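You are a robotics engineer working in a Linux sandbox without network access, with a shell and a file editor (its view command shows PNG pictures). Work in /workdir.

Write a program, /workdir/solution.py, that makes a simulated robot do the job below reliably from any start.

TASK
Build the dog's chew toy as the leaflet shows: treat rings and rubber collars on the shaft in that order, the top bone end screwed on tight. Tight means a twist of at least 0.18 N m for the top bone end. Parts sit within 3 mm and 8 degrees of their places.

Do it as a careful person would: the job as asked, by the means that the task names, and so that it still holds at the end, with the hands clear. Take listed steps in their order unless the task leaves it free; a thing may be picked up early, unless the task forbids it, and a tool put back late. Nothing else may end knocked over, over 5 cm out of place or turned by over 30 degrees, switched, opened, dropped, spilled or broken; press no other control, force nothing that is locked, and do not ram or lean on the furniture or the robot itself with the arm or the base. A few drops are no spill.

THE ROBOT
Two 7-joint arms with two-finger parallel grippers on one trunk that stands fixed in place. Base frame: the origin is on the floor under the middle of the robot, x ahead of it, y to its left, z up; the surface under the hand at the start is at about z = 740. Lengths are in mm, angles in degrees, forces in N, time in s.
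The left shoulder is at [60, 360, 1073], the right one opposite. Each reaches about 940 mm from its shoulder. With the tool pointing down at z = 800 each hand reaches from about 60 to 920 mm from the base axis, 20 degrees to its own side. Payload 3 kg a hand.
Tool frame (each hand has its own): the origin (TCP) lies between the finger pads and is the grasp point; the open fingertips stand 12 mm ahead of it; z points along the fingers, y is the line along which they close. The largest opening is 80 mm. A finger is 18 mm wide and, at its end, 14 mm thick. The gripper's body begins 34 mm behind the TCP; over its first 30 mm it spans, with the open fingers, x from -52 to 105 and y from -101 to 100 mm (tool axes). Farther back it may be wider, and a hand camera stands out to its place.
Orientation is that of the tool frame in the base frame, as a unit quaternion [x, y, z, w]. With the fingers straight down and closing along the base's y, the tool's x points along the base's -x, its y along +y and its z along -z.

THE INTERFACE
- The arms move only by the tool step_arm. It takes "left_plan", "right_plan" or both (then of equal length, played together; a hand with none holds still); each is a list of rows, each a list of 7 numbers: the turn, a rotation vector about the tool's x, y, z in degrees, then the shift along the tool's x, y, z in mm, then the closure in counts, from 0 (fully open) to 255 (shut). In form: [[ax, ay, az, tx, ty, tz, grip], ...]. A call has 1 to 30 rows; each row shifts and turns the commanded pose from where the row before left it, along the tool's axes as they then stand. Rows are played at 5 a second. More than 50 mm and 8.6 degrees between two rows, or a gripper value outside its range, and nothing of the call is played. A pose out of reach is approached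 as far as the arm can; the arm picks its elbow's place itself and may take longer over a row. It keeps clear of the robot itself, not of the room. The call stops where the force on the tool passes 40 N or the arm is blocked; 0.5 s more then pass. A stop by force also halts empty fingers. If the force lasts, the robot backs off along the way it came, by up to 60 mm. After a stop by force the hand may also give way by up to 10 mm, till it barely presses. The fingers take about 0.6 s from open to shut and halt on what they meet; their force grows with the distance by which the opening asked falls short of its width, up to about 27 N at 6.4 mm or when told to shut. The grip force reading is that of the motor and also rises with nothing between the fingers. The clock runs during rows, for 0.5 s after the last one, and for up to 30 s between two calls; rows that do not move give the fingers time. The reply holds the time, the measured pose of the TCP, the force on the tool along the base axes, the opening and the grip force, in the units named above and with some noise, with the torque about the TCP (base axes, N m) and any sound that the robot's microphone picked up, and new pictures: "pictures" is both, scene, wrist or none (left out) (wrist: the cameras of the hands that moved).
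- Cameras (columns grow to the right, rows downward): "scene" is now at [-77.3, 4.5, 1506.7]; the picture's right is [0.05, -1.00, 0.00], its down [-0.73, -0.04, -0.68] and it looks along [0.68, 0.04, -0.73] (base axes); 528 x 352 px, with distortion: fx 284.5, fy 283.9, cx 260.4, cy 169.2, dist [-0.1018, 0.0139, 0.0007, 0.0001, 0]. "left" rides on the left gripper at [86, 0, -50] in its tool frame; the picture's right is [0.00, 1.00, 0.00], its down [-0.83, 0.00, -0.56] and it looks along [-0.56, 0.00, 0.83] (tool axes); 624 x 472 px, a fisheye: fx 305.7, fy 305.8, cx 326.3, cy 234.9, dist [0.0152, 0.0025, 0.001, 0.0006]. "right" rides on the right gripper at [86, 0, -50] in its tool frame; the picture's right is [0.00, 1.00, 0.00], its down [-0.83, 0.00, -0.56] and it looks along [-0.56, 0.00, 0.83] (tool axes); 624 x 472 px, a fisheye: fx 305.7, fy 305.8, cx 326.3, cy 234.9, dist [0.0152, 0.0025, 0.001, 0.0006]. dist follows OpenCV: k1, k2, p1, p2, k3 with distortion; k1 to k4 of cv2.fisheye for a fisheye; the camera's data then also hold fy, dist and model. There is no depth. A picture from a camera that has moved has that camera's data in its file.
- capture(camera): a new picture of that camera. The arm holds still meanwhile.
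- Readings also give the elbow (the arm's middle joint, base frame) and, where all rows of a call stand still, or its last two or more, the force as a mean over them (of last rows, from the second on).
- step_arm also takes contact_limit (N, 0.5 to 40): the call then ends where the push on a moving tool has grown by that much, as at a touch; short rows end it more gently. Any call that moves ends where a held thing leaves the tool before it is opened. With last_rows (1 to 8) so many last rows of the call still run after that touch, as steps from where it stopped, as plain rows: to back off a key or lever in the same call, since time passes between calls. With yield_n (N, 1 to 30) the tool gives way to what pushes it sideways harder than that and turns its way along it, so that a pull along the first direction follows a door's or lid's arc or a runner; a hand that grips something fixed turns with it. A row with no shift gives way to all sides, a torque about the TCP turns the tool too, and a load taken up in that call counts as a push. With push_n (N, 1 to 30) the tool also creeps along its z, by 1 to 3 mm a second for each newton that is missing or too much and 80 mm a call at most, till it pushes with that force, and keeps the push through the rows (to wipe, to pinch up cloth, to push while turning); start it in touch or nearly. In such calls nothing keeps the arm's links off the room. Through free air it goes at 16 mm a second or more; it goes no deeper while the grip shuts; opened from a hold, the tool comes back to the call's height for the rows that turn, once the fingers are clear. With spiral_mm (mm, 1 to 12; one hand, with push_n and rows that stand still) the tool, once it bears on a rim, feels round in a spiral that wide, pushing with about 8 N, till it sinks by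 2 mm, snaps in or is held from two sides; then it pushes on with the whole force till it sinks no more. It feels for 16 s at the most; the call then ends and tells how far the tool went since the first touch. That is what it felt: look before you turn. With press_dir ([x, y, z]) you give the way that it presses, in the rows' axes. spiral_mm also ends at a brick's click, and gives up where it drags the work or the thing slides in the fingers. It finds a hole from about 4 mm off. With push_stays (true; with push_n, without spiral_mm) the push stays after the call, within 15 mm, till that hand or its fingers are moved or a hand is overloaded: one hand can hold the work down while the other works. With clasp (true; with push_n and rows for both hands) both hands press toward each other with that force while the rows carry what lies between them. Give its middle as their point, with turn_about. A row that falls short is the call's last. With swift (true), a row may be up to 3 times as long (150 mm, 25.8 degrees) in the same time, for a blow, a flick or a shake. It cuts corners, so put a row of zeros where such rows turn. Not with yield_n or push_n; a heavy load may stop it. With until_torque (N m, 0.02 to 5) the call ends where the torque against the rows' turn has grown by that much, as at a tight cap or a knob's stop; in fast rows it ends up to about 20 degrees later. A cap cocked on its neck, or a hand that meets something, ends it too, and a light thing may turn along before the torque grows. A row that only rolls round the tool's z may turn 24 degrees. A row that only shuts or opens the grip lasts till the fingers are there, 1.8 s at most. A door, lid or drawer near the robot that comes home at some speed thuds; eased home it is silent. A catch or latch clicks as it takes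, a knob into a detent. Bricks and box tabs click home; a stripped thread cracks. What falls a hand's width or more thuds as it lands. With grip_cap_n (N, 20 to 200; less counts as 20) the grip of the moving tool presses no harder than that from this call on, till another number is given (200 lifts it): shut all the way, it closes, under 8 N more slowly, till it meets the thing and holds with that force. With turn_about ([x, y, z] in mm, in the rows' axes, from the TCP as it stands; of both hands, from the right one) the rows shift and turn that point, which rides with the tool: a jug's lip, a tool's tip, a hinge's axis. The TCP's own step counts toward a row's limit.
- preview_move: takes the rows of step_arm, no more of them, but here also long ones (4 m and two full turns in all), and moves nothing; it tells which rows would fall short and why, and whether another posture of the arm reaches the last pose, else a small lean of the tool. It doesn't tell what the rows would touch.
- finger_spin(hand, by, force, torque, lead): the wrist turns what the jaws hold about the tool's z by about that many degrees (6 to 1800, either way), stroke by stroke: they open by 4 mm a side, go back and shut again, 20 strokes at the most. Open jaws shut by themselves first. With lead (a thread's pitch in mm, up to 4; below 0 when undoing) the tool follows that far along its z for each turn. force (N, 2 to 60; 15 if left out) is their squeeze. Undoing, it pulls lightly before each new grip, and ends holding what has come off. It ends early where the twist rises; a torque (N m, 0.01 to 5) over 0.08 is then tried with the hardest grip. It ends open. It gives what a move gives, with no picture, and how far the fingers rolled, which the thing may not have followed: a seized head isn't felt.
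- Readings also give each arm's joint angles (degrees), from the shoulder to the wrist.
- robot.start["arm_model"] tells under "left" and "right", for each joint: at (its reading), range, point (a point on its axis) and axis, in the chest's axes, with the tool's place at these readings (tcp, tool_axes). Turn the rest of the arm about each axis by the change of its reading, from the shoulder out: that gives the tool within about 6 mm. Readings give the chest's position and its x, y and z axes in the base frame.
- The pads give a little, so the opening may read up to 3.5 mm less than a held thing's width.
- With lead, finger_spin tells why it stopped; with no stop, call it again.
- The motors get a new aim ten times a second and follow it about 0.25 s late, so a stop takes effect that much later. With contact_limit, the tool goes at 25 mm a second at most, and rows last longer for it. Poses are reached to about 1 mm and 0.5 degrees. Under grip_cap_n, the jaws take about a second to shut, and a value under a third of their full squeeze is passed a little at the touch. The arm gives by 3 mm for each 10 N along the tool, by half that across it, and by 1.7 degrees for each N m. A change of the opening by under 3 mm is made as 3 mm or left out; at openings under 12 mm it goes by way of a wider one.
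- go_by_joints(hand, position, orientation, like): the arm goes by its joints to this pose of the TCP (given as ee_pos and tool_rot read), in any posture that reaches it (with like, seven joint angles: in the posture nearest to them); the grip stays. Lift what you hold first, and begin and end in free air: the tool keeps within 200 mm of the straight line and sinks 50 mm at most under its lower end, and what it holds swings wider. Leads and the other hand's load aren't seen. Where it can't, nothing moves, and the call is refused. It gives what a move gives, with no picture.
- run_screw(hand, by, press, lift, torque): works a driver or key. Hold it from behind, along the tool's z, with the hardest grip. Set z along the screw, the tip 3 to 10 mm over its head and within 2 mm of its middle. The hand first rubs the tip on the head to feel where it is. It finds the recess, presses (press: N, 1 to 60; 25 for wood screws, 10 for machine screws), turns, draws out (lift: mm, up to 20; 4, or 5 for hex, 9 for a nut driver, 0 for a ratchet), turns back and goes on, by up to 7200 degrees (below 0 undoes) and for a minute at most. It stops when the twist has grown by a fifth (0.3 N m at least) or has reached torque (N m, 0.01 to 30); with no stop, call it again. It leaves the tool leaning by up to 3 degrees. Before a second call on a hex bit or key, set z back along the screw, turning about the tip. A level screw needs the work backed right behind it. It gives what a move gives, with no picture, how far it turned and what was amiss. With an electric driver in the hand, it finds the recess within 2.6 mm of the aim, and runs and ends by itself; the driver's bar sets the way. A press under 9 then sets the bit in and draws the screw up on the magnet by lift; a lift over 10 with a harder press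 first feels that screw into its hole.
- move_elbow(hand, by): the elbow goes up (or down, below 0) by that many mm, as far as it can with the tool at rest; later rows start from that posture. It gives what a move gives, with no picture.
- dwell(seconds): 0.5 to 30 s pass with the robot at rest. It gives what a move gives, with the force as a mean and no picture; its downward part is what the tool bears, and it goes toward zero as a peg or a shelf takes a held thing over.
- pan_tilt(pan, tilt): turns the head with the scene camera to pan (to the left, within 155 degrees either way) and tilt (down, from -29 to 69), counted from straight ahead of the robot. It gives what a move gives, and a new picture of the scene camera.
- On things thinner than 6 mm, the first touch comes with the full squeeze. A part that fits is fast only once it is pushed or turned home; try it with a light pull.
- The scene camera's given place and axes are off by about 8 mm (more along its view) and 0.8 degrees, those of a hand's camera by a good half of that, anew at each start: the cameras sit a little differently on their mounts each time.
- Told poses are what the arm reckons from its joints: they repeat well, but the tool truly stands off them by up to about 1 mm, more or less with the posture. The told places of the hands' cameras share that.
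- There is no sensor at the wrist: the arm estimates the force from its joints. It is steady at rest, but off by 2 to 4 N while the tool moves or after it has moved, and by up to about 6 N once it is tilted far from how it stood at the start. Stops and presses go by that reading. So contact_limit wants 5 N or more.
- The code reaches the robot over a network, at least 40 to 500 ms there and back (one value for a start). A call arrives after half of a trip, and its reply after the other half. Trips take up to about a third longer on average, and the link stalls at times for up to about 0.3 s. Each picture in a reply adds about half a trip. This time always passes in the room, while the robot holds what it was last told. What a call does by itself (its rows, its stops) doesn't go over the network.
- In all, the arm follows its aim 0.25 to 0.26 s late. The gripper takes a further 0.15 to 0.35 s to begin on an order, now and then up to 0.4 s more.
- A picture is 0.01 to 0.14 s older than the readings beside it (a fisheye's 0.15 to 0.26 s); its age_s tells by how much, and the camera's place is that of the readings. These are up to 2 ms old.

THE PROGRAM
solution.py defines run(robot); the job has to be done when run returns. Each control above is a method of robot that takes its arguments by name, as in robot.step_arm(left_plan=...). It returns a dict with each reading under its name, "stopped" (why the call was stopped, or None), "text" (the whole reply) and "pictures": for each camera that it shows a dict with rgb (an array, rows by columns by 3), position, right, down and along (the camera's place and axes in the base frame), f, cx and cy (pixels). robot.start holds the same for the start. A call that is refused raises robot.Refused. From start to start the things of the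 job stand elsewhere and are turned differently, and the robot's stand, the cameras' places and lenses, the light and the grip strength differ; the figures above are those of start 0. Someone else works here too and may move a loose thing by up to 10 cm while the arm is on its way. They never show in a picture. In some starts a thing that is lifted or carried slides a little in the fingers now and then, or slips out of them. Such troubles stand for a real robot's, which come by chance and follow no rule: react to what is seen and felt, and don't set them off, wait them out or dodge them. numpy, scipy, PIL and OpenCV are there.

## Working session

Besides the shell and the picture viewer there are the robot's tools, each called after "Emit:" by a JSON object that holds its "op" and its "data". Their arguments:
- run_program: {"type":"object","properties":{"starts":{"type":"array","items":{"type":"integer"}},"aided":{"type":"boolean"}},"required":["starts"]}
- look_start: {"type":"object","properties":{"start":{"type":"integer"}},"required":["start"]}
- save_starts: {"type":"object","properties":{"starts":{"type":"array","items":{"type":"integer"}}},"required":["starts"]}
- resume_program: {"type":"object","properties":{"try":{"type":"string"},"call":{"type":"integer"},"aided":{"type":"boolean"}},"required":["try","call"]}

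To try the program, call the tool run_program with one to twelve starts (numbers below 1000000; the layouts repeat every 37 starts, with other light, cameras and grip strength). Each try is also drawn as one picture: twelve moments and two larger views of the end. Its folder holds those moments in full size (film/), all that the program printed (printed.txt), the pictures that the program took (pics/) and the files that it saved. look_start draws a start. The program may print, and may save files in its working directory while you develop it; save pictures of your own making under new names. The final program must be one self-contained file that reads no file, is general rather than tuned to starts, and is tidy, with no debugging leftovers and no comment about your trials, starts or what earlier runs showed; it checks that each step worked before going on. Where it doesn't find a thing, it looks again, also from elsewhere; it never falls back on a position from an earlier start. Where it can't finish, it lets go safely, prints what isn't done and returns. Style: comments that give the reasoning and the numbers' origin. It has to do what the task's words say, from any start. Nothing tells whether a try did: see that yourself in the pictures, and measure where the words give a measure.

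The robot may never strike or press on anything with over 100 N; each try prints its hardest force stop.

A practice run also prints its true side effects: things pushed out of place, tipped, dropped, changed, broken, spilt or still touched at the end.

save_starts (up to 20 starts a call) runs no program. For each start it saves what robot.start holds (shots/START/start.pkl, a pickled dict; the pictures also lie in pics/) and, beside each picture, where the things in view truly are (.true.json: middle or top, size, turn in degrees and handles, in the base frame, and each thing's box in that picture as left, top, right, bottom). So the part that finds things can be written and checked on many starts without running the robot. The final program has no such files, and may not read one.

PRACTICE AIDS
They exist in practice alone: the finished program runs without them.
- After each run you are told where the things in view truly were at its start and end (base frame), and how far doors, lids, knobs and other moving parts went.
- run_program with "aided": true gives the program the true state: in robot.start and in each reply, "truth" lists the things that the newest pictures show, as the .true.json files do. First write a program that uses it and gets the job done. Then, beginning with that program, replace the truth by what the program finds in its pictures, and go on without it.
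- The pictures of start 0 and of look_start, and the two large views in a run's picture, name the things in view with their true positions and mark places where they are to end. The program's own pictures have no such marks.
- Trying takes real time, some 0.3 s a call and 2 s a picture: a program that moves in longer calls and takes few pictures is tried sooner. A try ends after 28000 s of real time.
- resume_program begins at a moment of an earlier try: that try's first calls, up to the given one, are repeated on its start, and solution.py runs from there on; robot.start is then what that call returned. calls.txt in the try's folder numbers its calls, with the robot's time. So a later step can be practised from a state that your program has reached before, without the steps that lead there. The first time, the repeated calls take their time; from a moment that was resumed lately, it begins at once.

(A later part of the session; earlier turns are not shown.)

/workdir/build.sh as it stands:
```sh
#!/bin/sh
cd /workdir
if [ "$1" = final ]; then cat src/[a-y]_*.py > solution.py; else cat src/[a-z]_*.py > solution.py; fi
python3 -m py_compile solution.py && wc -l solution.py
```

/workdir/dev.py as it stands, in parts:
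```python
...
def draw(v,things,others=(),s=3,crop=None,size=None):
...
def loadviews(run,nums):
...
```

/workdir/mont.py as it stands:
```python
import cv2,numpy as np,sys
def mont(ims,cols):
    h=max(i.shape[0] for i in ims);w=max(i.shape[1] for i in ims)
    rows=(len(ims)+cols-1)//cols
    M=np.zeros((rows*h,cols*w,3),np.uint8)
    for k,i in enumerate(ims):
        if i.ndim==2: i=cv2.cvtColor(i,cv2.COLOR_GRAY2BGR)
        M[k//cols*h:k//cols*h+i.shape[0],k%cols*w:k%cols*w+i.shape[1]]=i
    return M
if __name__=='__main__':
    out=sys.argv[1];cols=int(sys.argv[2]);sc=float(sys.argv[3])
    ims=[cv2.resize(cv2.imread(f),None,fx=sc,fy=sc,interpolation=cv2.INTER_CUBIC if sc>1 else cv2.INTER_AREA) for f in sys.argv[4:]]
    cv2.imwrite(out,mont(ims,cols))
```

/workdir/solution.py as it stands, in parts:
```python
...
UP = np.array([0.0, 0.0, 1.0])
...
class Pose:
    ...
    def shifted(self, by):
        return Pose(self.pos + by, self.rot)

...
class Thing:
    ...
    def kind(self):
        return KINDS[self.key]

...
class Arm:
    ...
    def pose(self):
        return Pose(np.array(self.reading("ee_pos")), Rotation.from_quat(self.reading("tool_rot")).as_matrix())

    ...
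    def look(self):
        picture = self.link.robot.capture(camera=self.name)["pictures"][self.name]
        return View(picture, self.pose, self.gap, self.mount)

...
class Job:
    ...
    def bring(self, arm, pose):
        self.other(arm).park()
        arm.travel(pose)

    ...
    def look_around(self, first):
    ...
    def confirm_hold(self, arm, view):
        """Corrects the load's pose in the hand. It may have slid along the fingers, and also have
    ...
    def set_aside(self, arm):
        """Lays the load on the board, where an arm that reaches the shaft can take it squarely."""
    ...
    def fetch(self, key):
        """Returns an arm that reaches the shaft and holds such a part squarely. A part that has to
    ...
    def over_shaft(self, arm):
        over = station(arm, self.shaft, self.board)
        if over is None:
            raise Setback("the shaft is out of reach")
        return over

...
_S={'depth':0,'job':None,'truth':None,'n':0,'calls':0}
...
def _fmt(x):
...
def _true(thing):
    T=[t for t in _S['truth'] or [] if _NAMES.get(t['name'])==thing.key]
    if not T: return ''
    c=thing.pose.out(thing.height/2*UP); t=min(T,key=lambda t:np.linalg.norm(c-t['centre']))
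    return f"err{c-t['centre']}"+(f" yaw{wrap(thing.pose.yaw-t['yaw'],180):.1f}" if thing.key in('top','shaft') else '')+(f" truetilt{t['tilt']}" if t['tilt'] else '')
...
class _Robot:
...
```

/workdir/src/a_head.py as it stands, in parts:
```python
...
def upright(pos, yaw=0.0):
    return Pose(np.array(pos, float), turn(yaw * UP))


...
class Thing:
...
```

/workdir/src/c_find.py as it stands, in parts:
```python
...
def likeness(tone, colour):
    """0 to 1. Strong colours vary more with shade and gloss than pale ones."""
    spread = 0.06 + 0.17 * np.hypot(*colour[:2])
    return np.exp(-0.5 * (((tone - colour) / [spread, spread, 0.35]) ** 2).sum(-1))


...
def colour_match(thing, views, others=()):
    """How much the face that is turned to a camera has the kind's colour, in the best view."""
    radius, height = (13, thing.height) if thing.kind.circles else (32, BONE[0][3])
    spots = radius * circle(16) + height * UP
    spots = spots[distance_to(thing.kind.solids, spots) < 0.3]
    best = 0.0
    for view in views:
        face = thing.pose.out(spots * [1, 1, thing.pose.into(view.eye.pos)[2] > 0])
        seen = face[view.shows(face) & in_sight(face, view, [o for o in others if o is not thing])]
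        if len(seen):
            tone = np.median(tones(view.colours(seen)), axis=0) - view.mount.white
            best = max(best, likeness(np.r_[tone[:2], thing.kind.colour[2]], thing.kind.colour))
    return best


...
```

View /workdir/v/a.png

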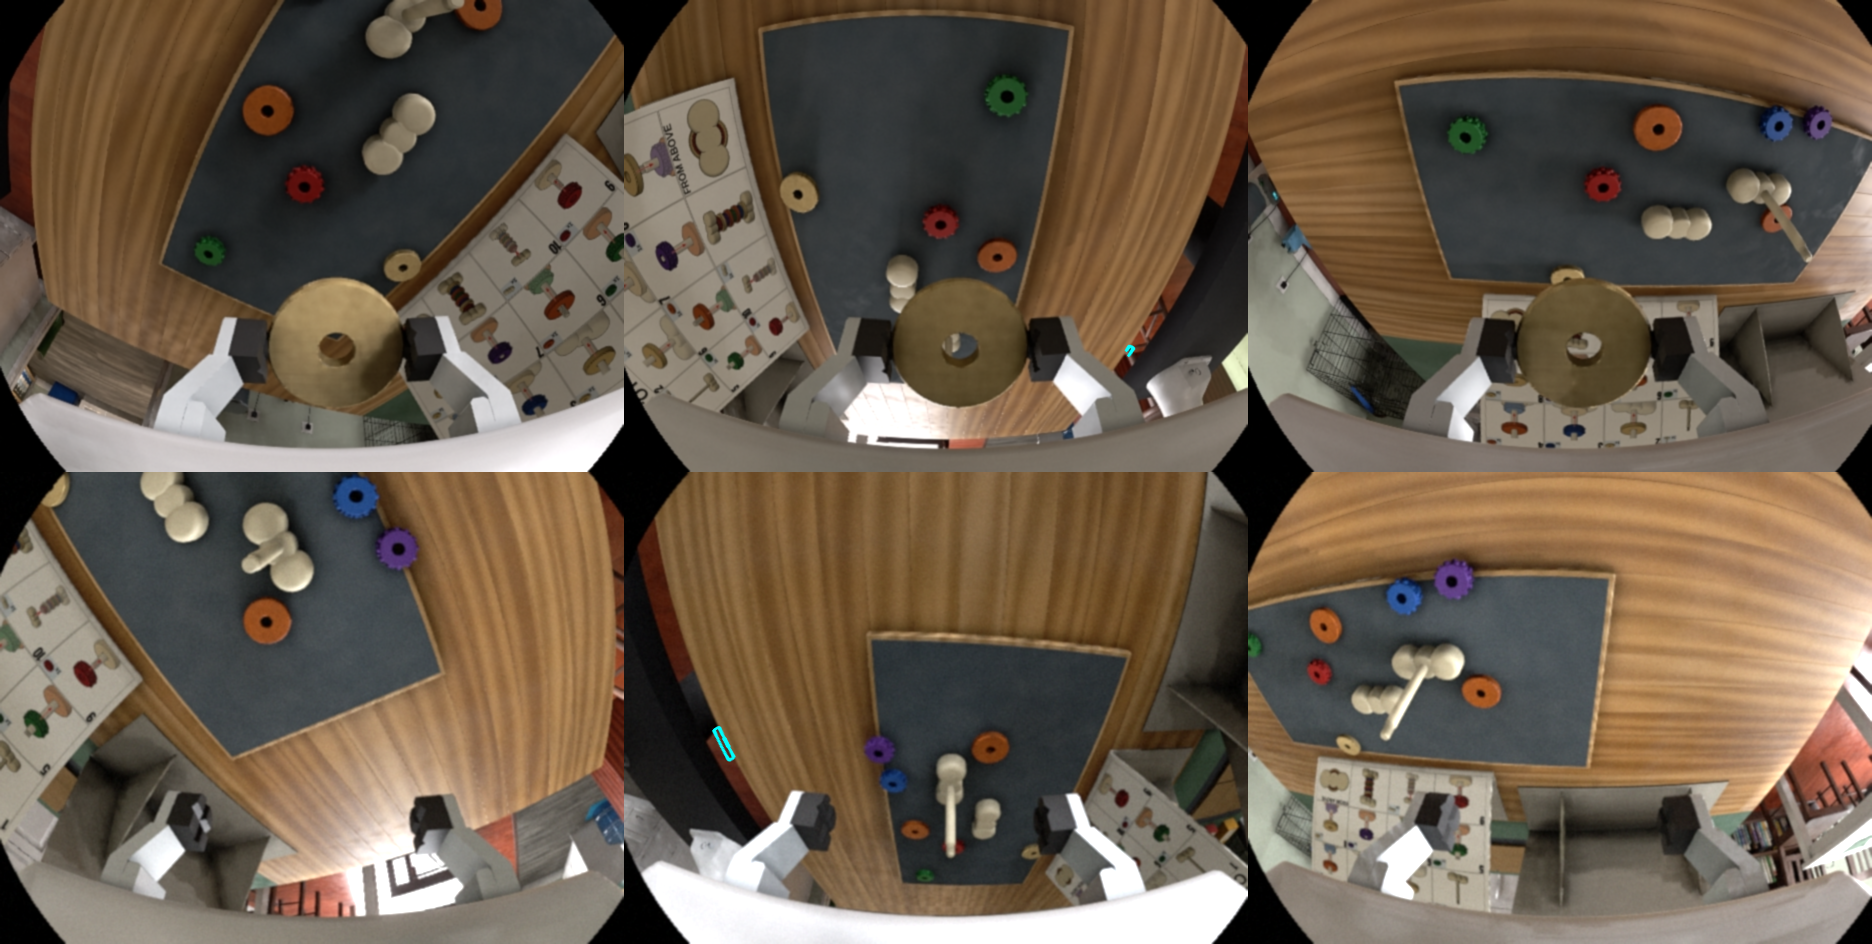

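```bash
cd /workdir && python3 - <<'E'
s=open('src/c_find.py').read()
s=s.replace('''has the kind's colour, in the best view."""''','''has the kind's colour, in the two best views."""''')
s=s.replace('''    best = 0.0
    for view in views:
        face =''','''    matches = [0.0, 0.0]
    for view in views:
        face =''')
s=s.replace('''            best = max(best, likeness(np.r_[tone[:2], thing.kind.colour[2]], thing.kind.colour))
    return best
''','''            matches.append(likeness(np.r_[tone[:2], thing.kind.colour[2]], thing.kind.colour))
    return sorted(matches)[-min(2, len(views))]
''')
open('src/c_find.py','w').write(s)
E
cat > exp_top.py <<'E'

def run(robot):
    robot=_Robot(robot); job=Job(robot); sure=False
    for k in range(9):
        try:
            if not sure:
                job.look_around(0); sure=True
                print('TOP',[(t['centre'],t['yaw'],t['tilt']) for t in _S['truth'] if t['name']=='top bone end'],[_fmt(t) for t in job.loose if t.key=='top'])
            arm=job.fetch('top'); print('lift',k,round(job.link.readings['clock']),arm.pose.pos)
            job.bring(arm,job.over_shaft(arm).shifted(65*UP))
            job.confirm_hold(arm,arm.look()); print('   hold',_fmt(arm.hold),arm.hold_known,_true(arm.load))
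            job.set_aside(arm)
        except Setback as e:
            print(e); sure=False
    job.look_around(0)
    print('TOP',[(t['centre'],t['yaw'],t['tilt']) for t in _S['truth'] if t['name']=='top bone end'])
E
./build.sh && cat exp_top.py >> solution.py
```

```text
1642 solution.py
```

Emit:
{"op": "run_program", "data": {"starts": [3,4,8,10,11,14,15,16], "aided": true}}

```text
start 3: the program ran to its end; ended at 378 s after 233 calls; force stops 0; side effects: none; picture: runs/020_start3/film.png
truly, at the start (base frame, mm): bone shaft middle [635.0, 30.0, 819.0], turned -90.0 degrees; rawhide ring middle [667.0, -104.0, 756.0], turned -20.0 degrees; blue rubber collar middle [516.0, 222.0, 756.0], turned 132.0 degrees; sweet potato ring middle [701.0, 35.0, 756.0], turned 73.0 degrees; green rubber collar middle [579.0, -234.0, 759.0], turned 114.0 degrees; sweet potato ring middle [527.0, 71.0, 756.0], turned -47.0 degrees; purple rubber collar middle [629.0, 307.0, 759.0], turned -135.0 degrees; rawhide ring middle [787.0, 248.0, 756.0], turned -173.0 degrees; red rubber collar middle [828.0, 28.0, 759.0], turned 33.0 degrees; top bone end middle [763.0, -77.0, 765.0], turned -170.0 degrees; chew toy parts board middle [685.0, 30.0, 746.0], turned -90.0 degrees; chew toy leaflet middle [996.0, -138.0, 873.0], turned -83.0 degrees
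truly, at the end (base frame, mm): bone shaft middle [635.0, 30.0, 819.0], turned -90.0 degrees; rawhide ring middle [667.0, -104.0, 756.0], turned -20.0 degrees; blue rubber collar middle [516.0, 222.0, 756.0], turned 132.0 degrees; sweet potato ring middle [701.0, 35.0, 756.0], turned 73.0 degrees; green rubber collar middle [579.0, -234.0, 759.0], turned 114.0 degrees; sweet potato ring middle [527.0, 71.0, 756.0], turned -47.0 degrees; purple rubber collar middle [629.0, 307.0, 759.0], turned -135.0 degrees; rawhide ring middle [787.0, 248.0, 756.0], turned -173.0 degrees; red rubber collar middle [828.0, 28.0, 759.0], turned 33.0 degrees; top bone end middle [612.0, 179.0, 765.0], turned -135.0 degrees; chew toy parts board middle [685.0, 30.0, 746.0], turned -90.0 degrees
TOP [([763.0, -77.0, 765.0], -170.0, 0)] ['top@[763.2 -76.6 752. ] y10.2 t0.0']
lift 0 71 [762.5 -76.6 770.4]
   hold [-0.3  0.6 18.7] y-0.5 t0.2 True err[-0.7  1.2 -0.6] yaw-0.3 truetilt1
lift 1 102 [611.1 178.8 770. ]
   hold [-0.7  0.6 19.9] y-4.0 t1.0 True err[-0.4  0.9  0.1] yaw0.3
lift 2 133 [769.8 -41.7 770.7]
   hold [-0.7  0.7 20.7] y-4.4 t0.6 True err[-0.7  1.8 -0.7] yaw0.4
lift 3 164 [609.1 180.1 770.9]
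   hold [-0.6  0.5 19.3] y-0.2 t0.7 True err[ 0.   0.7 -0.8] yaw0.4 truetilt1
the top bone end is not where it was
TOP [([742.0, -122.0, 765.0], -163.0, 0)] ['top@[ 741.7 -121.5  752. ] y17.5 t0.0']
lift 5 239 [ 741.  -120.7  770.1]
   hold [-0.5  0.5 18.6] y-0.2 t0.7 True err[-0.1  1.1 -0.6] yaw-0.3 truetilt1
lift 6 270 [609.8 180.6 770.3]
   hold [-0.5  0.9 19.7] y-3.8 t0.8 True err[-0.1  0.9 -0.2] yaw0.0 truetilt1
lift 7 301 [609.2 180.1 769.8]
   hold [-0.4  0.7 18.2] y-0.5 t0.3 True err[-0.1  1.2 -0.4] yaw-0.3
lift 8 332 [609.7 179.5 770.1]
   hold [-0.7  0.8 18.4] y-0.1 t0.5 True err[ 0.2  1.3 -0.6] yaw0.3 truetilt1
TOP [([612.0, 179.0, 765.0], -135.0, 0)]

start 4: the program ran to its end; ended at 438 s after 261 calls; force stops 0; side effects: none; picture: runs/020_start4/film.png
truly, at the start (base frame, mm): bone shaft middle [637.0, 114.0, 819.0], turned 4.0 degrees; rawhide ring middle [655.0, -161.0, 756.0], turned 73.0 degrees; blue rubber collar middle [532.0, -99.0, 759.0], turned 26.0 degrees; sweet potato ring middle [646.0, 13.0, 756.0], turned -83.0 degrees; green rubber collar middle [535.0, -6.0, 759.0], turned -143.0 degrees; sweet potato ring middle [590.0, -232.0, 756.0], turned 0.0 degrees; purple rubber collar middle [592.0, 280.0, 759.0], turned -14.0 degrees; rawhide ring middle [796.0, 187.0, 756.0], turned 122.0 degrees; red rubber collar middle [722.0, -79.0, 759.0], turned 177.0 degrees; top bone end middle [741.0, 82.0, 765.0], turned -126.0 degrees; chew toy parts board middle [689.0, 50.0, 746.0], turned -92.0 degrees
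truly, at the end (base frame, mm): bone shaft middle [637.0, 114.0, 819.0], turned 4.0 degrees; rawhide ring middle [655.0, -161.0, 756.0], turned 73.0 degrees; blue rubber collar middle [532.0, -99.0, 759.0], turned 26.0 degrees; sweet potato ring middle [646.0, 13.0, 756.0], turned -83.0 degrees; green rubber collar middle [535.0, -6.0, 759.0], turned -143.0 degrees; sweet potato ring middle [590.0, -232.0, 756.0], turned 0.0 degrees; purple rubber collar middle [592.0, 280.0, 759.0], turned -14.0 degrees; rawhide ring middle [796.0, 187.0, 756.0], turned 122.0 degrees; red rubber collar middle [722.0, -79.0, 759.0], turned 177.0 degrees; top bone end middle [753.0, 19.0, 765.0], turned -26.0 degrees; chew toy parts board middle [689.0, 50.0, 746.0], turned -92.0 degrees
TOP [([741.0, 82.0, 765.0], -126.0, 0)] ['top@[740.6  81.7 752. ] y54.1 t0.0']
lift 0 99 [773.7  58.8 770.9]
   hold [-0.7  0.4 19.3] y180.0 t0.6 True err[ 0.1 -0.8 -0.3] yaw-0.1
lift 1 132 [751.6  18.3 769.6]
   hold [-0.5  0.4 18.1] y179.8 t0.4 True err[ 0.7 -0.6 -0.7] yaw-0.1
lift 2 166 [718.7 240.3 770.8]
the top bone end is no longer between the fingers
TOP [([718.0, 241.0, 765.0], -10.0, 0)] ['top@[718.  240.7 752. ] y170.3 t0.0']
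lift 3 218 [718.5 240.9 771.4]
   hold [-0.2  0.5 19.6] y179.9 t0.6 True err[ 0.7 -1.2 -0. ] yaw-0.6
lift 4 252 [751.9  16.8 770.2]
   hold [-1.   0.3 18.6] y179.6 t0.5 True err[ 0.8 -1.   0.3] yaw0.4
lift 5 285 [751.2  18.7 770.8]
   hold [-1.2  0.5 19. ] y-179.8 t0.5 True err[ 0.3 -1.2 -0.1] yaw-0.4 truetilt1
lift 6 318 [753.5  18.3 771. ]
   hold [-0.3  0.3 19.5] y179.8 t0.2 True err[ 0.4 -0.8  0.3] yaw0.0
lift 7 352 [751.7  19.1 770.3]
   hold [ 0.   0.4 20.4] y-176.9 t0.3 True err[ 0.5 -1.3  0.3] yaw-0.2
lift 8 385 [752.1  18.9 771. ]
   hold [-0.4  0.3 19.2] y-179.6 t0.3 True err[ 0.2 -1.1  0.2] yaw-0.6 truetilt1
TOP [([753.0, 19.0, 765.0], -26.0, 0)]

start 8: the program ran to its end; ended at 441 s after 240 calls; force stops 0; side effects: none; picture: runs/020_start8/film.png
truly, at the start (base frame, mm): bone shaft middle [684.0, -36.0, 819.0], turned -92.0 degrees; rawhide ring middle [857.0, -118.0, 756.0], turned -78.0 degrees; blue rubber collar middle [657.0, 259.0, 759.0], turned 125.0 degrees; sweet potato ring middle [795.0, 168.0, 756.0], turned -20.0 degrees; green rubber collar middle [662.0, -284.0, 759.0], turned 169.0 degrees; sweet potato ring middle [611.0, 3.0, 756.0], turned -28.0 degrees; purple rubber collar middle [578.0, -132.0, 759.0], turned -90.0 degrees; rawhide ring middle [820.0, -197.0, 756.0], turned 52.0 degrees; red rubber collar middle [847.0, -27.0, 759.0], turned 169.0 degrees; top bone end middle [739.0, -170.0, 765.0], turned -110.0 degrees; chew toy parts board middle [734.0, -38.0, 746.0], turned -92.0 degrees
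truly, at the end (base frame, mm): bone shaft middle [684.0, -36.0, 819.0], turned -92.0 degrees; rawhide ring middle [857.0, -118.0, 756.0], turned -78.0 degrees; blue rubber collar middle [657.0, 259.0, 759.0], turned 125.0 degrees; sweet potato ring middle [795.0, 168.0, 756.0], turned -20.0 degrees; green rubber collar middle [662.0, -284.0, 759.0], turned 169.0 degrees; sweet potato ring middle [611.0, 3.0, 756.0], turned -28.0 degrees; purple rubber collar middle [578.0, -132.0, 759.0], turned -90.0 degrees; rawhide ring middle [820.0, -197.0, 756.0], turned 52.0 degrees; red rubber collar middle [847.0, -27.0, 759.0], turned 169.0 degrees; top bone end middle [692.0, -184.0, 765.0], turned -168.0 degrees; chew toy parts board middle [734.0, -38.0, 746.0], turned -92.0 degrees
TOP [([739.0, -170.0, 765.0], -110.0, 0)] ['top@[ 739.4 -171.2  752. ] y69.6 t0.0']
lift 0 80 [ 738.5 -171.7  771.3]
   hold [-0.9 -0.  19.4] y-0.4 t0.4 True err[-0.3  0.3 -0.2] yaw0.0
lift 1 118 [ 691.1 -186.4  771.1]
   hold [-0.4  0.  19.4] y-0.5 t0.4 True err[-0.9  0.  -0.5] yaw-0.3
lift 2 156 [ 692.  -187.1  770.3]
   hold [ 0.1 -0.2 18.3] y-0.0 t0.5 False err[-0.4 -0.3  1.6] yaw-8.8
lift 3 200 [ 691.3 -186.4  770.5]
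   hold [-0.7 -0.  18.6] y-0.3 t0.8 True err[-0.5  0.2  0.5] yaw-0.0
lift 4 237 [ 692.1 -186.5  770. ]
   hold [-0.6 -0.1 18. ] y0.0 t0.6 True err[-0.8 -0.7 -0.2] yaw0.3
lift 5 275 [ 690.8 -186.6  771.1]
   hold [-0.9 -0.1 19.2] y0.1 t0.8 True err[-0.4  0.1 -0.5] yaw0.1
lift 6 313 [ 692.9 -186.3  770.8]
   hold [ 0.2 -0.3 18.9] y-0.1 t0.6 True err[-0.5 -0.8 -0.4] yaw-0.2 truetilt1
lift 7 351 [ 651.6 -184.4  770.7]
   hold [ 0.1 -0.1 18.7] y0.1 t0.6 True err[-0.8 -0.2 -0.5] yaw0.4 truetilt1
lift 8 388 [ 689.9 -186.9  770.4]
   hold [-0.8 -0.2 21.2] y3.6 t0.4 True err[-0.5 -0.  -1.1] yaw0.4
TOP [([692.0, -184.0, 765.0], -168.0, 0)]

start 10: the program ran to its end; ended at 412 s after 271 calls; force stops 0; side effects: none; picture: runs/020_start10/film.png
truly, at the start (base frame, mm): bone shaft middle [657.0, -260.0, 819.0], turned -49.0 degrees; rawhide ring middle [769.0, -193.0, 756.0], turned 44.0 degrees; blue rubber collar middle [512.0, 162.0, 757.0], turned 159.0 degrees; sweet potato ring middle [759.0, 199.0, 756.0], turned -50.0 degrees; green rubber collar middle [578.0, -250.0, 759.0], turned 88.0 degrees; sweet potato ring middle [526.0, -35.0, 756.0], turned 32.0 degrees; purple rubber collar middle [557.0, 253.0, 759.0], turned 75.0 degrees; rawhide ring middle [651.0, -2.0, 756.0], turned -77.0 degrees; red rubber collar middle [730.0, -31.0, 759.0], turned 161.0 degrees; top bone end middle [814.0, -1.0, 765.0], turned -69.0 degrees; chew toy parts board middle [677.0, 20.0, 746.0], turned -91.0 degrees
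truly, at the end (base frame, mm): bone shaft middle [657.0, -260.0, 819.0], turned -49.0 degrees; rawhide ring middle [769.0, -193.0, 756.0], turned 44.0 degrees; blue rubber collar middle [512.0, 162.0, 757.0], turned 159.0 degrees; sweet potato ring middle [759.0, 199.0, 756.0], turned -50.0 degrees; green rubber collar middle [578.0, -250.0, 759.0], turned 88.0 degrees; sweet potato ring middle [526.0, -35.0, 756.0], turned 32.0 degrees; purple rubber collar middle [557.0, 253.0, 759.0], turned 75.0 degrees; rawhide ring middle [651.0, -2.0, 756.0], turned -77.0 degrees; red rubber collar middle [730.0, -31.0, 759.0], turned 161.0 degrees; top bone end middle [659.0, -105.0, 765.0], turned 24.0 degrees; chew toy parts board middle [677.0, 20.0, 746.0], turned -91.0 degrees
TOP [([814.0, -1.0, 765.0], -69.0, 0)] ['top@[814.3  -0.7 752. ] y110.8 t0.0']
lift 0 132 [704.4  70.2 771. ]
   hold [-0.4 -0.1 19. ] y-180.0 t0.3 False err[1.4 0.8 1.1] yaw6.0
lift 1 168 [ 661.2 -108.8  770.6]
   hold [ 0.5  0.3 18.4] y180.0 t0.7 True err[1.1 0.2 0.1] yaw0.4
lift 2 199 [ 660.4 -110.2  771. ]
   hold [ 0.6  0.5 19.1] y-176.9 t0.5 True err[0.2 0.1 0.7] yaw1.3 truetilt1
lift 3 230 [ 661.4 -108.7  770.7]
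   hold [ 0.3  0.5 18.7] y179.8 t0.2 True err[0.5 0.6 0.6] yaw0.5
lift 4 260 [ 661.8 -108.9  770.5]
   hold [-0.4  0.7 18.2] y179.9 t0.6 True err[0.9 0.5 0.2] yaw-0.4 truetilt1
lift 5 291 [ 659.9 -109.4  770.6]
   hold [-0.3  0.6 18.2] y-179.9 t0.6 True err[0.6 0.4 0.5] yaw0.5
lift 6 322 [ 659.3 -109.2  770.7]
   hold [-0.4  0.5 18.4] y179.9 t0.3 True err[0.1 0.6 0.7] yaw-0.2
lift 7 353 [ 659.5 -109.2  770.5]
   hold [-0.5  0.4 18.2] y-180.0 t0.6 True err[ 0.1  0.9 -0.4] yaw-0.3 truetilt1
lift 8 383 [ 661.7 -107.8  770.1]
the top bone end is no longer between the fingers
TOP [([659.0, -105.0, 765.0], 24.0, 0)]

start 11: the program ran to its end; ended at 451 s after 264 calls; force stops 0; side effects: none; picture: runs/020_start11/film.png
truly, at the start (base frame, mm): bone shaft middle [631.0, 60.0, 819.0], turned -90.0 degrees; rawhide ring middle [746.0, -157.0, 756.0], turned -115.0 degrees; blue rubber collar middle [559.0, 333.0, 759.0], turned -156.0 degrees; sweet potato ring middle [693.0, 157.0, 756.0], turned -13.0 degrees; green rubber collar middle [513.0, -127.0, 757.0], turned -156.0 degrees; sweet potato ring middle [575.0, -229.0, 756.0], turned -6.0 degrees; purple rubber collar middle [513.0, 81.0, 756.0], turned 17.0 degrees; rawhide ring middle [788.0, 140.0, 756.0], turned -58.0 degrees; red rubber collar middle [792.0, -72.0, 759.0], turned 123.0 degrees; top bone end middle [809.0, 47.0, 765.0], turned -30.0 degrees; chew toy parts board middle [681.0, 59.0, 746.0], turned -90.0 degrees; chew toy leaflet middle [975.0, -80.0, 873.0], turned -90.0 degrees
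truly, at the end (base frame, mm): bone shaft middle [631.0, 60.0, 819.0], turned -90.0 degrees; rawhide ring middle [746.0, -157.0, 756.0], turned -115.0 degrees; blue rubber collar middle [559.0, 333.0, 759.0], turned -156.0 degrees; sweet potato ring middle [693.0, 157.0, 756.0], turned -13.0 degrees; green rubber collar middle [513.0, -127.0, 757.0], turned -156.0 degrees; sweet potato ring middle [575.0, -229.0, 756.0], turned -6.0 degrees; purple rubber collar middle [513.0, 81.0, 756.0], turned 17.0 degrees; rawhide ring middle [788.0, 140.0, 756.0], turned -58.0 degrees; red rubber collar middle [792.0, -72.0, 759.0], turned 123.0 degrees; top bone end middle [625.0, -91.0, 765.0], turned 26.0 degrees; chew toy parts board middle [681.0, 59.0, 746.0], turned -90.0 degrees
TOP [([809.0, 47.0, 765.0], -30.0, 0)] ['top@[810.2  46.5 752. ] y149.6 t0.0']
the top bone end is not where it was
TOP [([702.0, 64.0, 765.0], -25.0, 0)] ['top@[702.9  64.2 752. ] y155.0 t0.0']
lift 1 142 [703.5  65.6 770.1]
   hold [-0.7  0.9 18.2] y-179.9 t0.8 True err[0.9 0.6 0. ] yaw0.1
lift 2 172 [609.4 211.2 770.4]
   hold [ 0.2  1.  18.7] y179.5 t0.8 True err[ 0.8  0.5 -0.5] yaw-0.1 truetilt1
lift 3 203 [626.4 -89.2 770.6]
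the top bone end is no longer between the fingers
TOP [([627.0, -89.0, 765.0], -39.0, 0)] ['top@[627.8 -88.4 752. ] y141.3 t0.0']
lift 4 258 [627.5 -88.2 770.4]
the top bone end is no longer between the fingers
TOP [([675.0, -147.0, 765.0], 38.0, 180)] ['top@[ 676.  -147.2  752. ] y37.7 t0.0']
lift 5 316 [ 676.8 -146.7  769.8]
   hold [-0.3  0.6 17.1] y-0.3 t0.8 True err[0.3 0.8 0.1] yaw-0.4 truetilt179
lift 6 347 [626.8 -89.5 770.7]
   hold [ 0.1  0.5 18.1] y-0.2 t0.6 True err[1.  0.8 1. ] yaw-0.2 truetilt179
lift 7 377 [627.2 -91.3 770.2]
   hold [ 0.6  0.5 17.6] y-0.2 t0.7 True err[1.5 1.5 1.4] yaw0.6 truetilt180
lift 8 408 [626.2 -90.8 770.9]
   hold [ 0.9  0.3 18.3] y-0.2 t0.7 True err[1.  1.  0.2] yaw-0.2 truetilt180
TOP [([625.0, -91.0, 765.0], 26.0, 180)]

start 14: the program ran to its end; ended at 441 s after 252 calls; force stops 0; side effects: none; picture: runs/020_start14/film.png
truly, at the start (base frame, mm): bone shaft middle [638.0, -59.0, 819.0], turned -91.0 degrees; rawhide ring middle [819.0, -66.0, 756.0], turned -144.0 degrees; blue rubber collar middle [546.0, 58.0, 759.0], turned 22.0 degrees; sweet potato ring middle [665.0, 143.0, 756.0], turned -57.0 degrees; green rubber collar middle [559.0, -332.0, 759.0], turned -4.0 degrees; sweet potato ring middle [529.0, -73.0, 756.0], turned -58.0 degrees; purple rubber collar middle [572.0, -144.0, 759.0], turned -91.0 degrees; rawhide ring middle [800.0, 88.0, 756.0], turned 73.0 degrees; red rubber collar middle [783.0, -230.0, 759.0], turned 90.0 degrees; top bone end middle [714.0, 4.0, 765.0], turned -66.0 degrees; chew toy parts board middle [688.0, -60.0, 746.0], turned -91.0 degrees
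truly, at the end (base frame, mm): bone shaft middle [638.0, -59.0, 819.0], turned -91.0 degrees; rawhide ring middle [819.0, -66.0, 756.0], turned -144.0 degrees; blue rubber collar middle [546.0, 58.0, 759.0], turned 22.0 degrees; sweet potato ring middle [665.0, 143.0, 756.0], turned -57.0 degrees; green rubber collar middle [559.0, -332.0, 759.0], turned -4.0 degrees; sweet potato ring middle [529.0, -73.0, 756.0], turned -58.0 degrees; purple rubber collar middle [572.0, -144.0, 759.0], turned -91.0 degrees; rawhide ring middle [800.0, 88.0, 756.0], turned 73.0 degrees; red rubber collar middle [783.0, -230.0, 759.0], turned 90.0 degrees; top bone end middle [713.0, 68.0, 765.0], turned -24.0 degrees; chew toy parts board middle [688.0, -60.0, 746.0], turned -91.0 degrees
TOP [([714.0, 4.0, 765.0], -66.0, 0)] ['top@[713.1   3.7 752. ] y113.9 t0.0']
lift 0 105 [714.2  32.1 770.6]
   hold [ 0.3 -0.2 18.6] y-179.6 t0.8 True err[0.4 0.1 0.1] yaw-0.2
lift 1 141 [714.5  69.4 770.1]
   hold [-0.2  0.1 17.2] y179.9 t0.6 True err[ 0.7 -0.6 -0.4] yaw0.0 truetilt1
lift 2 176 [714.4  70.3 770.6]
   hold [ 0.1  0.  18.7] y-179.4 t0.5 True err[ 0.6  0.4 -0.2] yaw0.0 truetilt1
lift 3 211 [714.3  69.8 770.6]
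   hold [ 0.4 -0.1 18.6] y-179.7 t0.3 True err[-0.1 -0.8 -0.2] yaw-0.1
lift 4 246 [713.6  71.1 770.3]
   hold [-0.9 -0.1 18.4] y-180.0 t0.8 True err[ 0.   0.3 -0.2] yaw0.1
lift 5 280 [715.   69.1 770.6]
   hold [ 0.5  0.1 18.6] y-179.9 t0.2 True err[-0.2 -0.1  0.5] yaw-0.4 truetilt1
lift 6 315 [714.6  70.4 770.9]
   hold [ 0.  -0.1 18.9] y-179.7 t0.6 True err[ 0.  -0.2 -0.6] yaw-0.3
lift 7 350 [714.1  69.9 769.8]
   hold [ 0.1 -0.  17.9] y-179.7 t0.5 True err[0.9 0.2 0. ] yaw-1.0
lift 8 385 [714.4  69.4 770.7]
   hold [-0.  -0.  18.8] y-179.7 t0.6 True err[ 0.2 -0.5  0.3] yaw-0.7
TOP [([713.0, 68.0, 765.0], -24.0, 0)]

start 15: the program ran to its end; ended at 458 s after 261 calls; force stops 0; side effects: none; picture: runs/020_start15/film.png
truly, at the start (base frame, mm): bone shaft middle [631.0, 89.0, 819.0], turned 85.0 degrees; rawhide ring middle [670.0, -135.0, 756.0], turned 61.0 degrees; blue rubber collar middle [539.0, 286.0, 759.0], turned 62.0 degrees; sweet potato ring middle [789.0, 154.0, 756.0], turned 56.0 degrees; green rubber collar middle [533.0, -12.0, 759.0], turned 16.0 degrees; sweet potato ring middle [547.0, 135.0, 756.0], turned 73.0 degrees; purple rubber collar middle [609.0, 276.0, 759.0], turned -88.0 degrees; rawhide ring middle [736.0, 250.0, 756.0], turned -163.0 degrees; red rubber collar middle [803.0, -86.0, 759.0], turned 30.0 degrees; top bone end middle [813.0, 60.0, 765.0], turned -158.0 degrees; chew toy parts board middle [685.0, 78.0, 746.0], turned -88.0 degrees
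truly, at the end (base frame, mm): bone shaft middle [631.0, 89.0, 819.0], turned 85.0 degrees; rawhide ring middle [670.0, -135.0, 756.0], turned 61.0 degrees; blue rubber collar middle [539.0, 286.0, 759.0], turned 62.0 degrees; sweet potato ring middle [789.0, 154.0, 756.0], turned 56.0 degrees; green rubber collar middle [533.0, -12.0, 759.0], turned 16.0 degrees; sweet potato ring middle [547.0, 135.0, 756.0], turned 73.0 degrees; purple rubber collar middle [609.0, 276.0, 759.0], turned -88.0 degrees; rawhide ring middle [736.0, 250.0, 756.0], turned -163.0 degrees; red rubber collar middle [803.0, -86.0, 759.0], turned 30.0 degrees; top bone end middle [752.0, -9.0, 765.0], turned -153.0 degrees; chew toy parts board middle [685.0, 78.0, 746.0], turned -88.0 degrees
TOP [([813.0, 60.0, 765.0], -158.0, 0)] ['top@[813.1  60.3 752. ] y22.4 t0.0']
lift 0 102 [770.4  49.7 770.5]
   hold [ 0.4  0.2 17.5] y0.1 t0.5 True err[0.5 0.9 0.4] yaw-0.2 truetilt1
lift 1 136 [732.7 -30.6 771.1]
   hold [ 0.6  0.4 18.1] y0.1 t0.5 True err[-0.2  1.   0.9] yaw-0.3
lift 2 171 [732.  -29.9 770.9]
   hold [-0.4  0.6 18.1] y0.0 t0.4 True err[-0.2  1.2  0.6] yaw-0.6
lift 3 205 [733.3 -30.2 771.1]
   hold [ 0.5  0.4 18.2] y-0.1 t0.8 True err[0.1 0.7 0.5] yaw-0.5 truetilt1
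lift 4 240 [733.3 -30.2 771.3]
the top bone end is no longer between the fingers
TOP [([734.0, -30.0, 765.0], 150.0, 0)] ['top@[733.8 -30.1 752. ] y150.0 t0.0']
lift 5 297 [733.4 -29.9 770.4]
   hold [-0.2  0.3 17.6] y-179.7 t0.7 True err[0.  0.3 0.5] yaw-0.7
lift 6 332 [733.  -31.7 770.1]
   hold [ 0.5  0.5 17.3] y-179.4 t0.8 True err[-0.5  0.9  1. ] yaw-0.3 truetilt1
lift 7 373 [733.6 -31.1 769.8]
   hold [-0.1  0.3 17.6] y179.7 t0.5 True err[ 0.3 -0.7  0.4] yaw0.4
lift 8 408 [752.5  -8.3 770.8]
   hold [ 0.4  0.3 18.7] y179.9 t0.4 True err[-0.3 -0.2  0.5] yaw0.3
TOP [([752.0, -9.0, 765.0], -153.0, 0)]

start 16: the program ran to its end; ended at 482 s after 274 calls; force stops 0; side effects: none; picture: runs/020_start16/film.png
truly, at the start (base frame, mm): bone shaft middle [659.0, -236.0, 819.0], turned 17.0 degrees; rawhide ring middle [774.0, -98.0, 756.0], turned 76.0 degrees; blue rubber collar middle [583.0, 140.0, 759.0], turned -6.0 degrees; sweet potato ring middle [704.0, 213.0, 756.0], turned 6.0 degrees; green rubber collar middle [576.0, -166.0, 759.0], turned 163.0 degrees; sweet potato ring middle [581.0, -11.0, 756.0], turned -42.0 degrees; purple rubber collar middle [586.0, 270.0, 759.0], turned 30.0 degrees; rawhide ring middle [779.0, 52.0, 756.0], turned -139.0 degrees; red rubber collar middle [667.0, -31.0, 759.0], turned 110.0 degrees; top bone end middle [807.0, 184.0, 765.0], turned -81.0 degrees; chew toy parts board middle [674.0, 38.0, 746.0], turned -95.0 degrees
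truly, at the end (base frame, mm): bone shaft middle [659.0, -236.0, 819.0], turned 17.0 degrees; rawhide ring middle [774.0, -98.0, 756.0], turned 76.0 degrees; blue rubber collar middle [583.0, 140.0, 759.0], turned -6.0 degrees; sweet potato ring middle [704.0, 213.0, 756.0], turned 6.0 degrees; green rubber collar middle [576.0, -166.0, 759.0], turned 163.0 degrees; sweet potato ring middle [581.0, -11.0, 756.0], turned -42.0 degrees; purple rubber collar middle [586.0, 270.0, 759.0], turned 30.0 degrees; rawhide ring middle [779.0, 52.0, 756.0], turned -139.0 degrees; red rubber collar middle [667.0, -31.0, 759.0], turned 110.0 degrees; top bone end middle [682.0, 64.0, 765.0], turned 34.0 degrees; chew toy parts board middle [674.0, 38.0, 746.0], turned -95.0 degrees
TOP [([807.0, 184.0, 765.0], -81.0, 0)] ['top@[806.6 183.8 752. ] y99.1 t0.0']
lift 0 134 [684.1 107.2 770.8]
   hold [-0.1  0.4 19.5] y180.0 t0.8 True err[-1.   1.9 -0.6] yaw-0.5
lift 1 173 [680.5  67.8 770.8]
   hold [-0.4  0.6 19.3] y-179.8 t0.4 True err[-1.4  2.2 -0.1] yaw0.4
lift 2 210 [681.3  67.  770.5]
   hold [-0.3  0.4 19.2] y-179.9 t1.1 True err[-1.1  1.8 -0.9] yaw-0.3
lift 3 246 [680.   65.7 770.6]
   hold [-0.4  0.5 18.9] y-179.9 t0.5 True err[-0.8  1.7 -0.8] yaw-0.1
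lift 4 283 [679.6  66.7 770.1]
   hold [-1.6  0.4 18.6] y179.6 t0.3 True err[-1.1  2.  -0.9] yaw0.1
lift 5 320 [680.6  66.3 770.1]
   hold [ 0.   0.6 18.5] y-179.5 t0.6 True err[-1.2  1.9 -0.5] yaw0.1 truetilt1
lift 6 356 [680.6  65.8 770.4]
   hold [-0.1  0.2 19. ] y-179.3 t0.2 True err[-1.1  1.1 -1. ] yaw-1.1
lift 7 394 [678.8  66.3 770.3]
   hold [-0.3  0.6 18.8] y179.9 t0.4 True err[-1.3  2.1 -0.3] yaw-0.2
lift 8 431 [680.9  66.6 770.9]
   hold [-0.6  0.7 19.4] y179.6 t0.4 True err[-0.8  1.7 -0.5] yaw0.0
TOP [([682.0, 64.0, 765.0], 34.0, 0)]
```

```bash
cd /workdir && grep -B3 -A1 "left the tool" runs/020_start*/log.txt | grep -o "^runs/[0-9a-z_]*\|row [0-9]*\|travel.*" | tr '\n' ' ' | cut -c1-900; echo; cat > a_.py <<'E'
from dev import *
run='runs/020_start11'; N=len(glob.glob(run+'/v*.pkl')); V=loadviews(run,range(1,N+1))
ims=[];k=0
for v in V:
    T=[t for t in v.truth if t['name']=='top bone end']
    if T and T[0]['tilt']>170:
        k+=1
        if k<=9:
            t=Thing('top',upright(np.array(T[0]['centre'])-13*UP,T[0]['yaw']))
            ims.append(draw(v,[t],s=4,crop=8,size=220))
cv2.imwrite('v/a.png',np.hstack(ims))
E
python3 a_.py
```

```text
runs/020_start10 runs/020_start10 runs/020_start10 travel [ 657.9 -259.2 1011. ] y19.6 t0.0 runs/020_start10 row 5 runs/020_start10 runs/020_start11 runs/020_start11 runs/020_start11 travel [ 631.9   60.  1011. ] y-17.7 t0.0 runs/020_start11 row 4 runs/020_start11 runs/020_start11 runs/020_start11 runs/020_start11 travel [ 631.9   59.8 1011. ] y-17.7 t0.0 runs/020_start11 row 6 runs/020_start11 runs/020_start15 runs/020_start15 runs/020_start15 travel [ 630.8   89.5 1011. ] y-25.4 t0.0 runs/020_start15 row 4 runs/020_start15 runs/020_start4 runs/020_start4 runs/020_start4 travel [ 636.9  113.7 1011. ] y-73.1 t0.0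 runs/020_start4 row 5 runs/020_start4 
```

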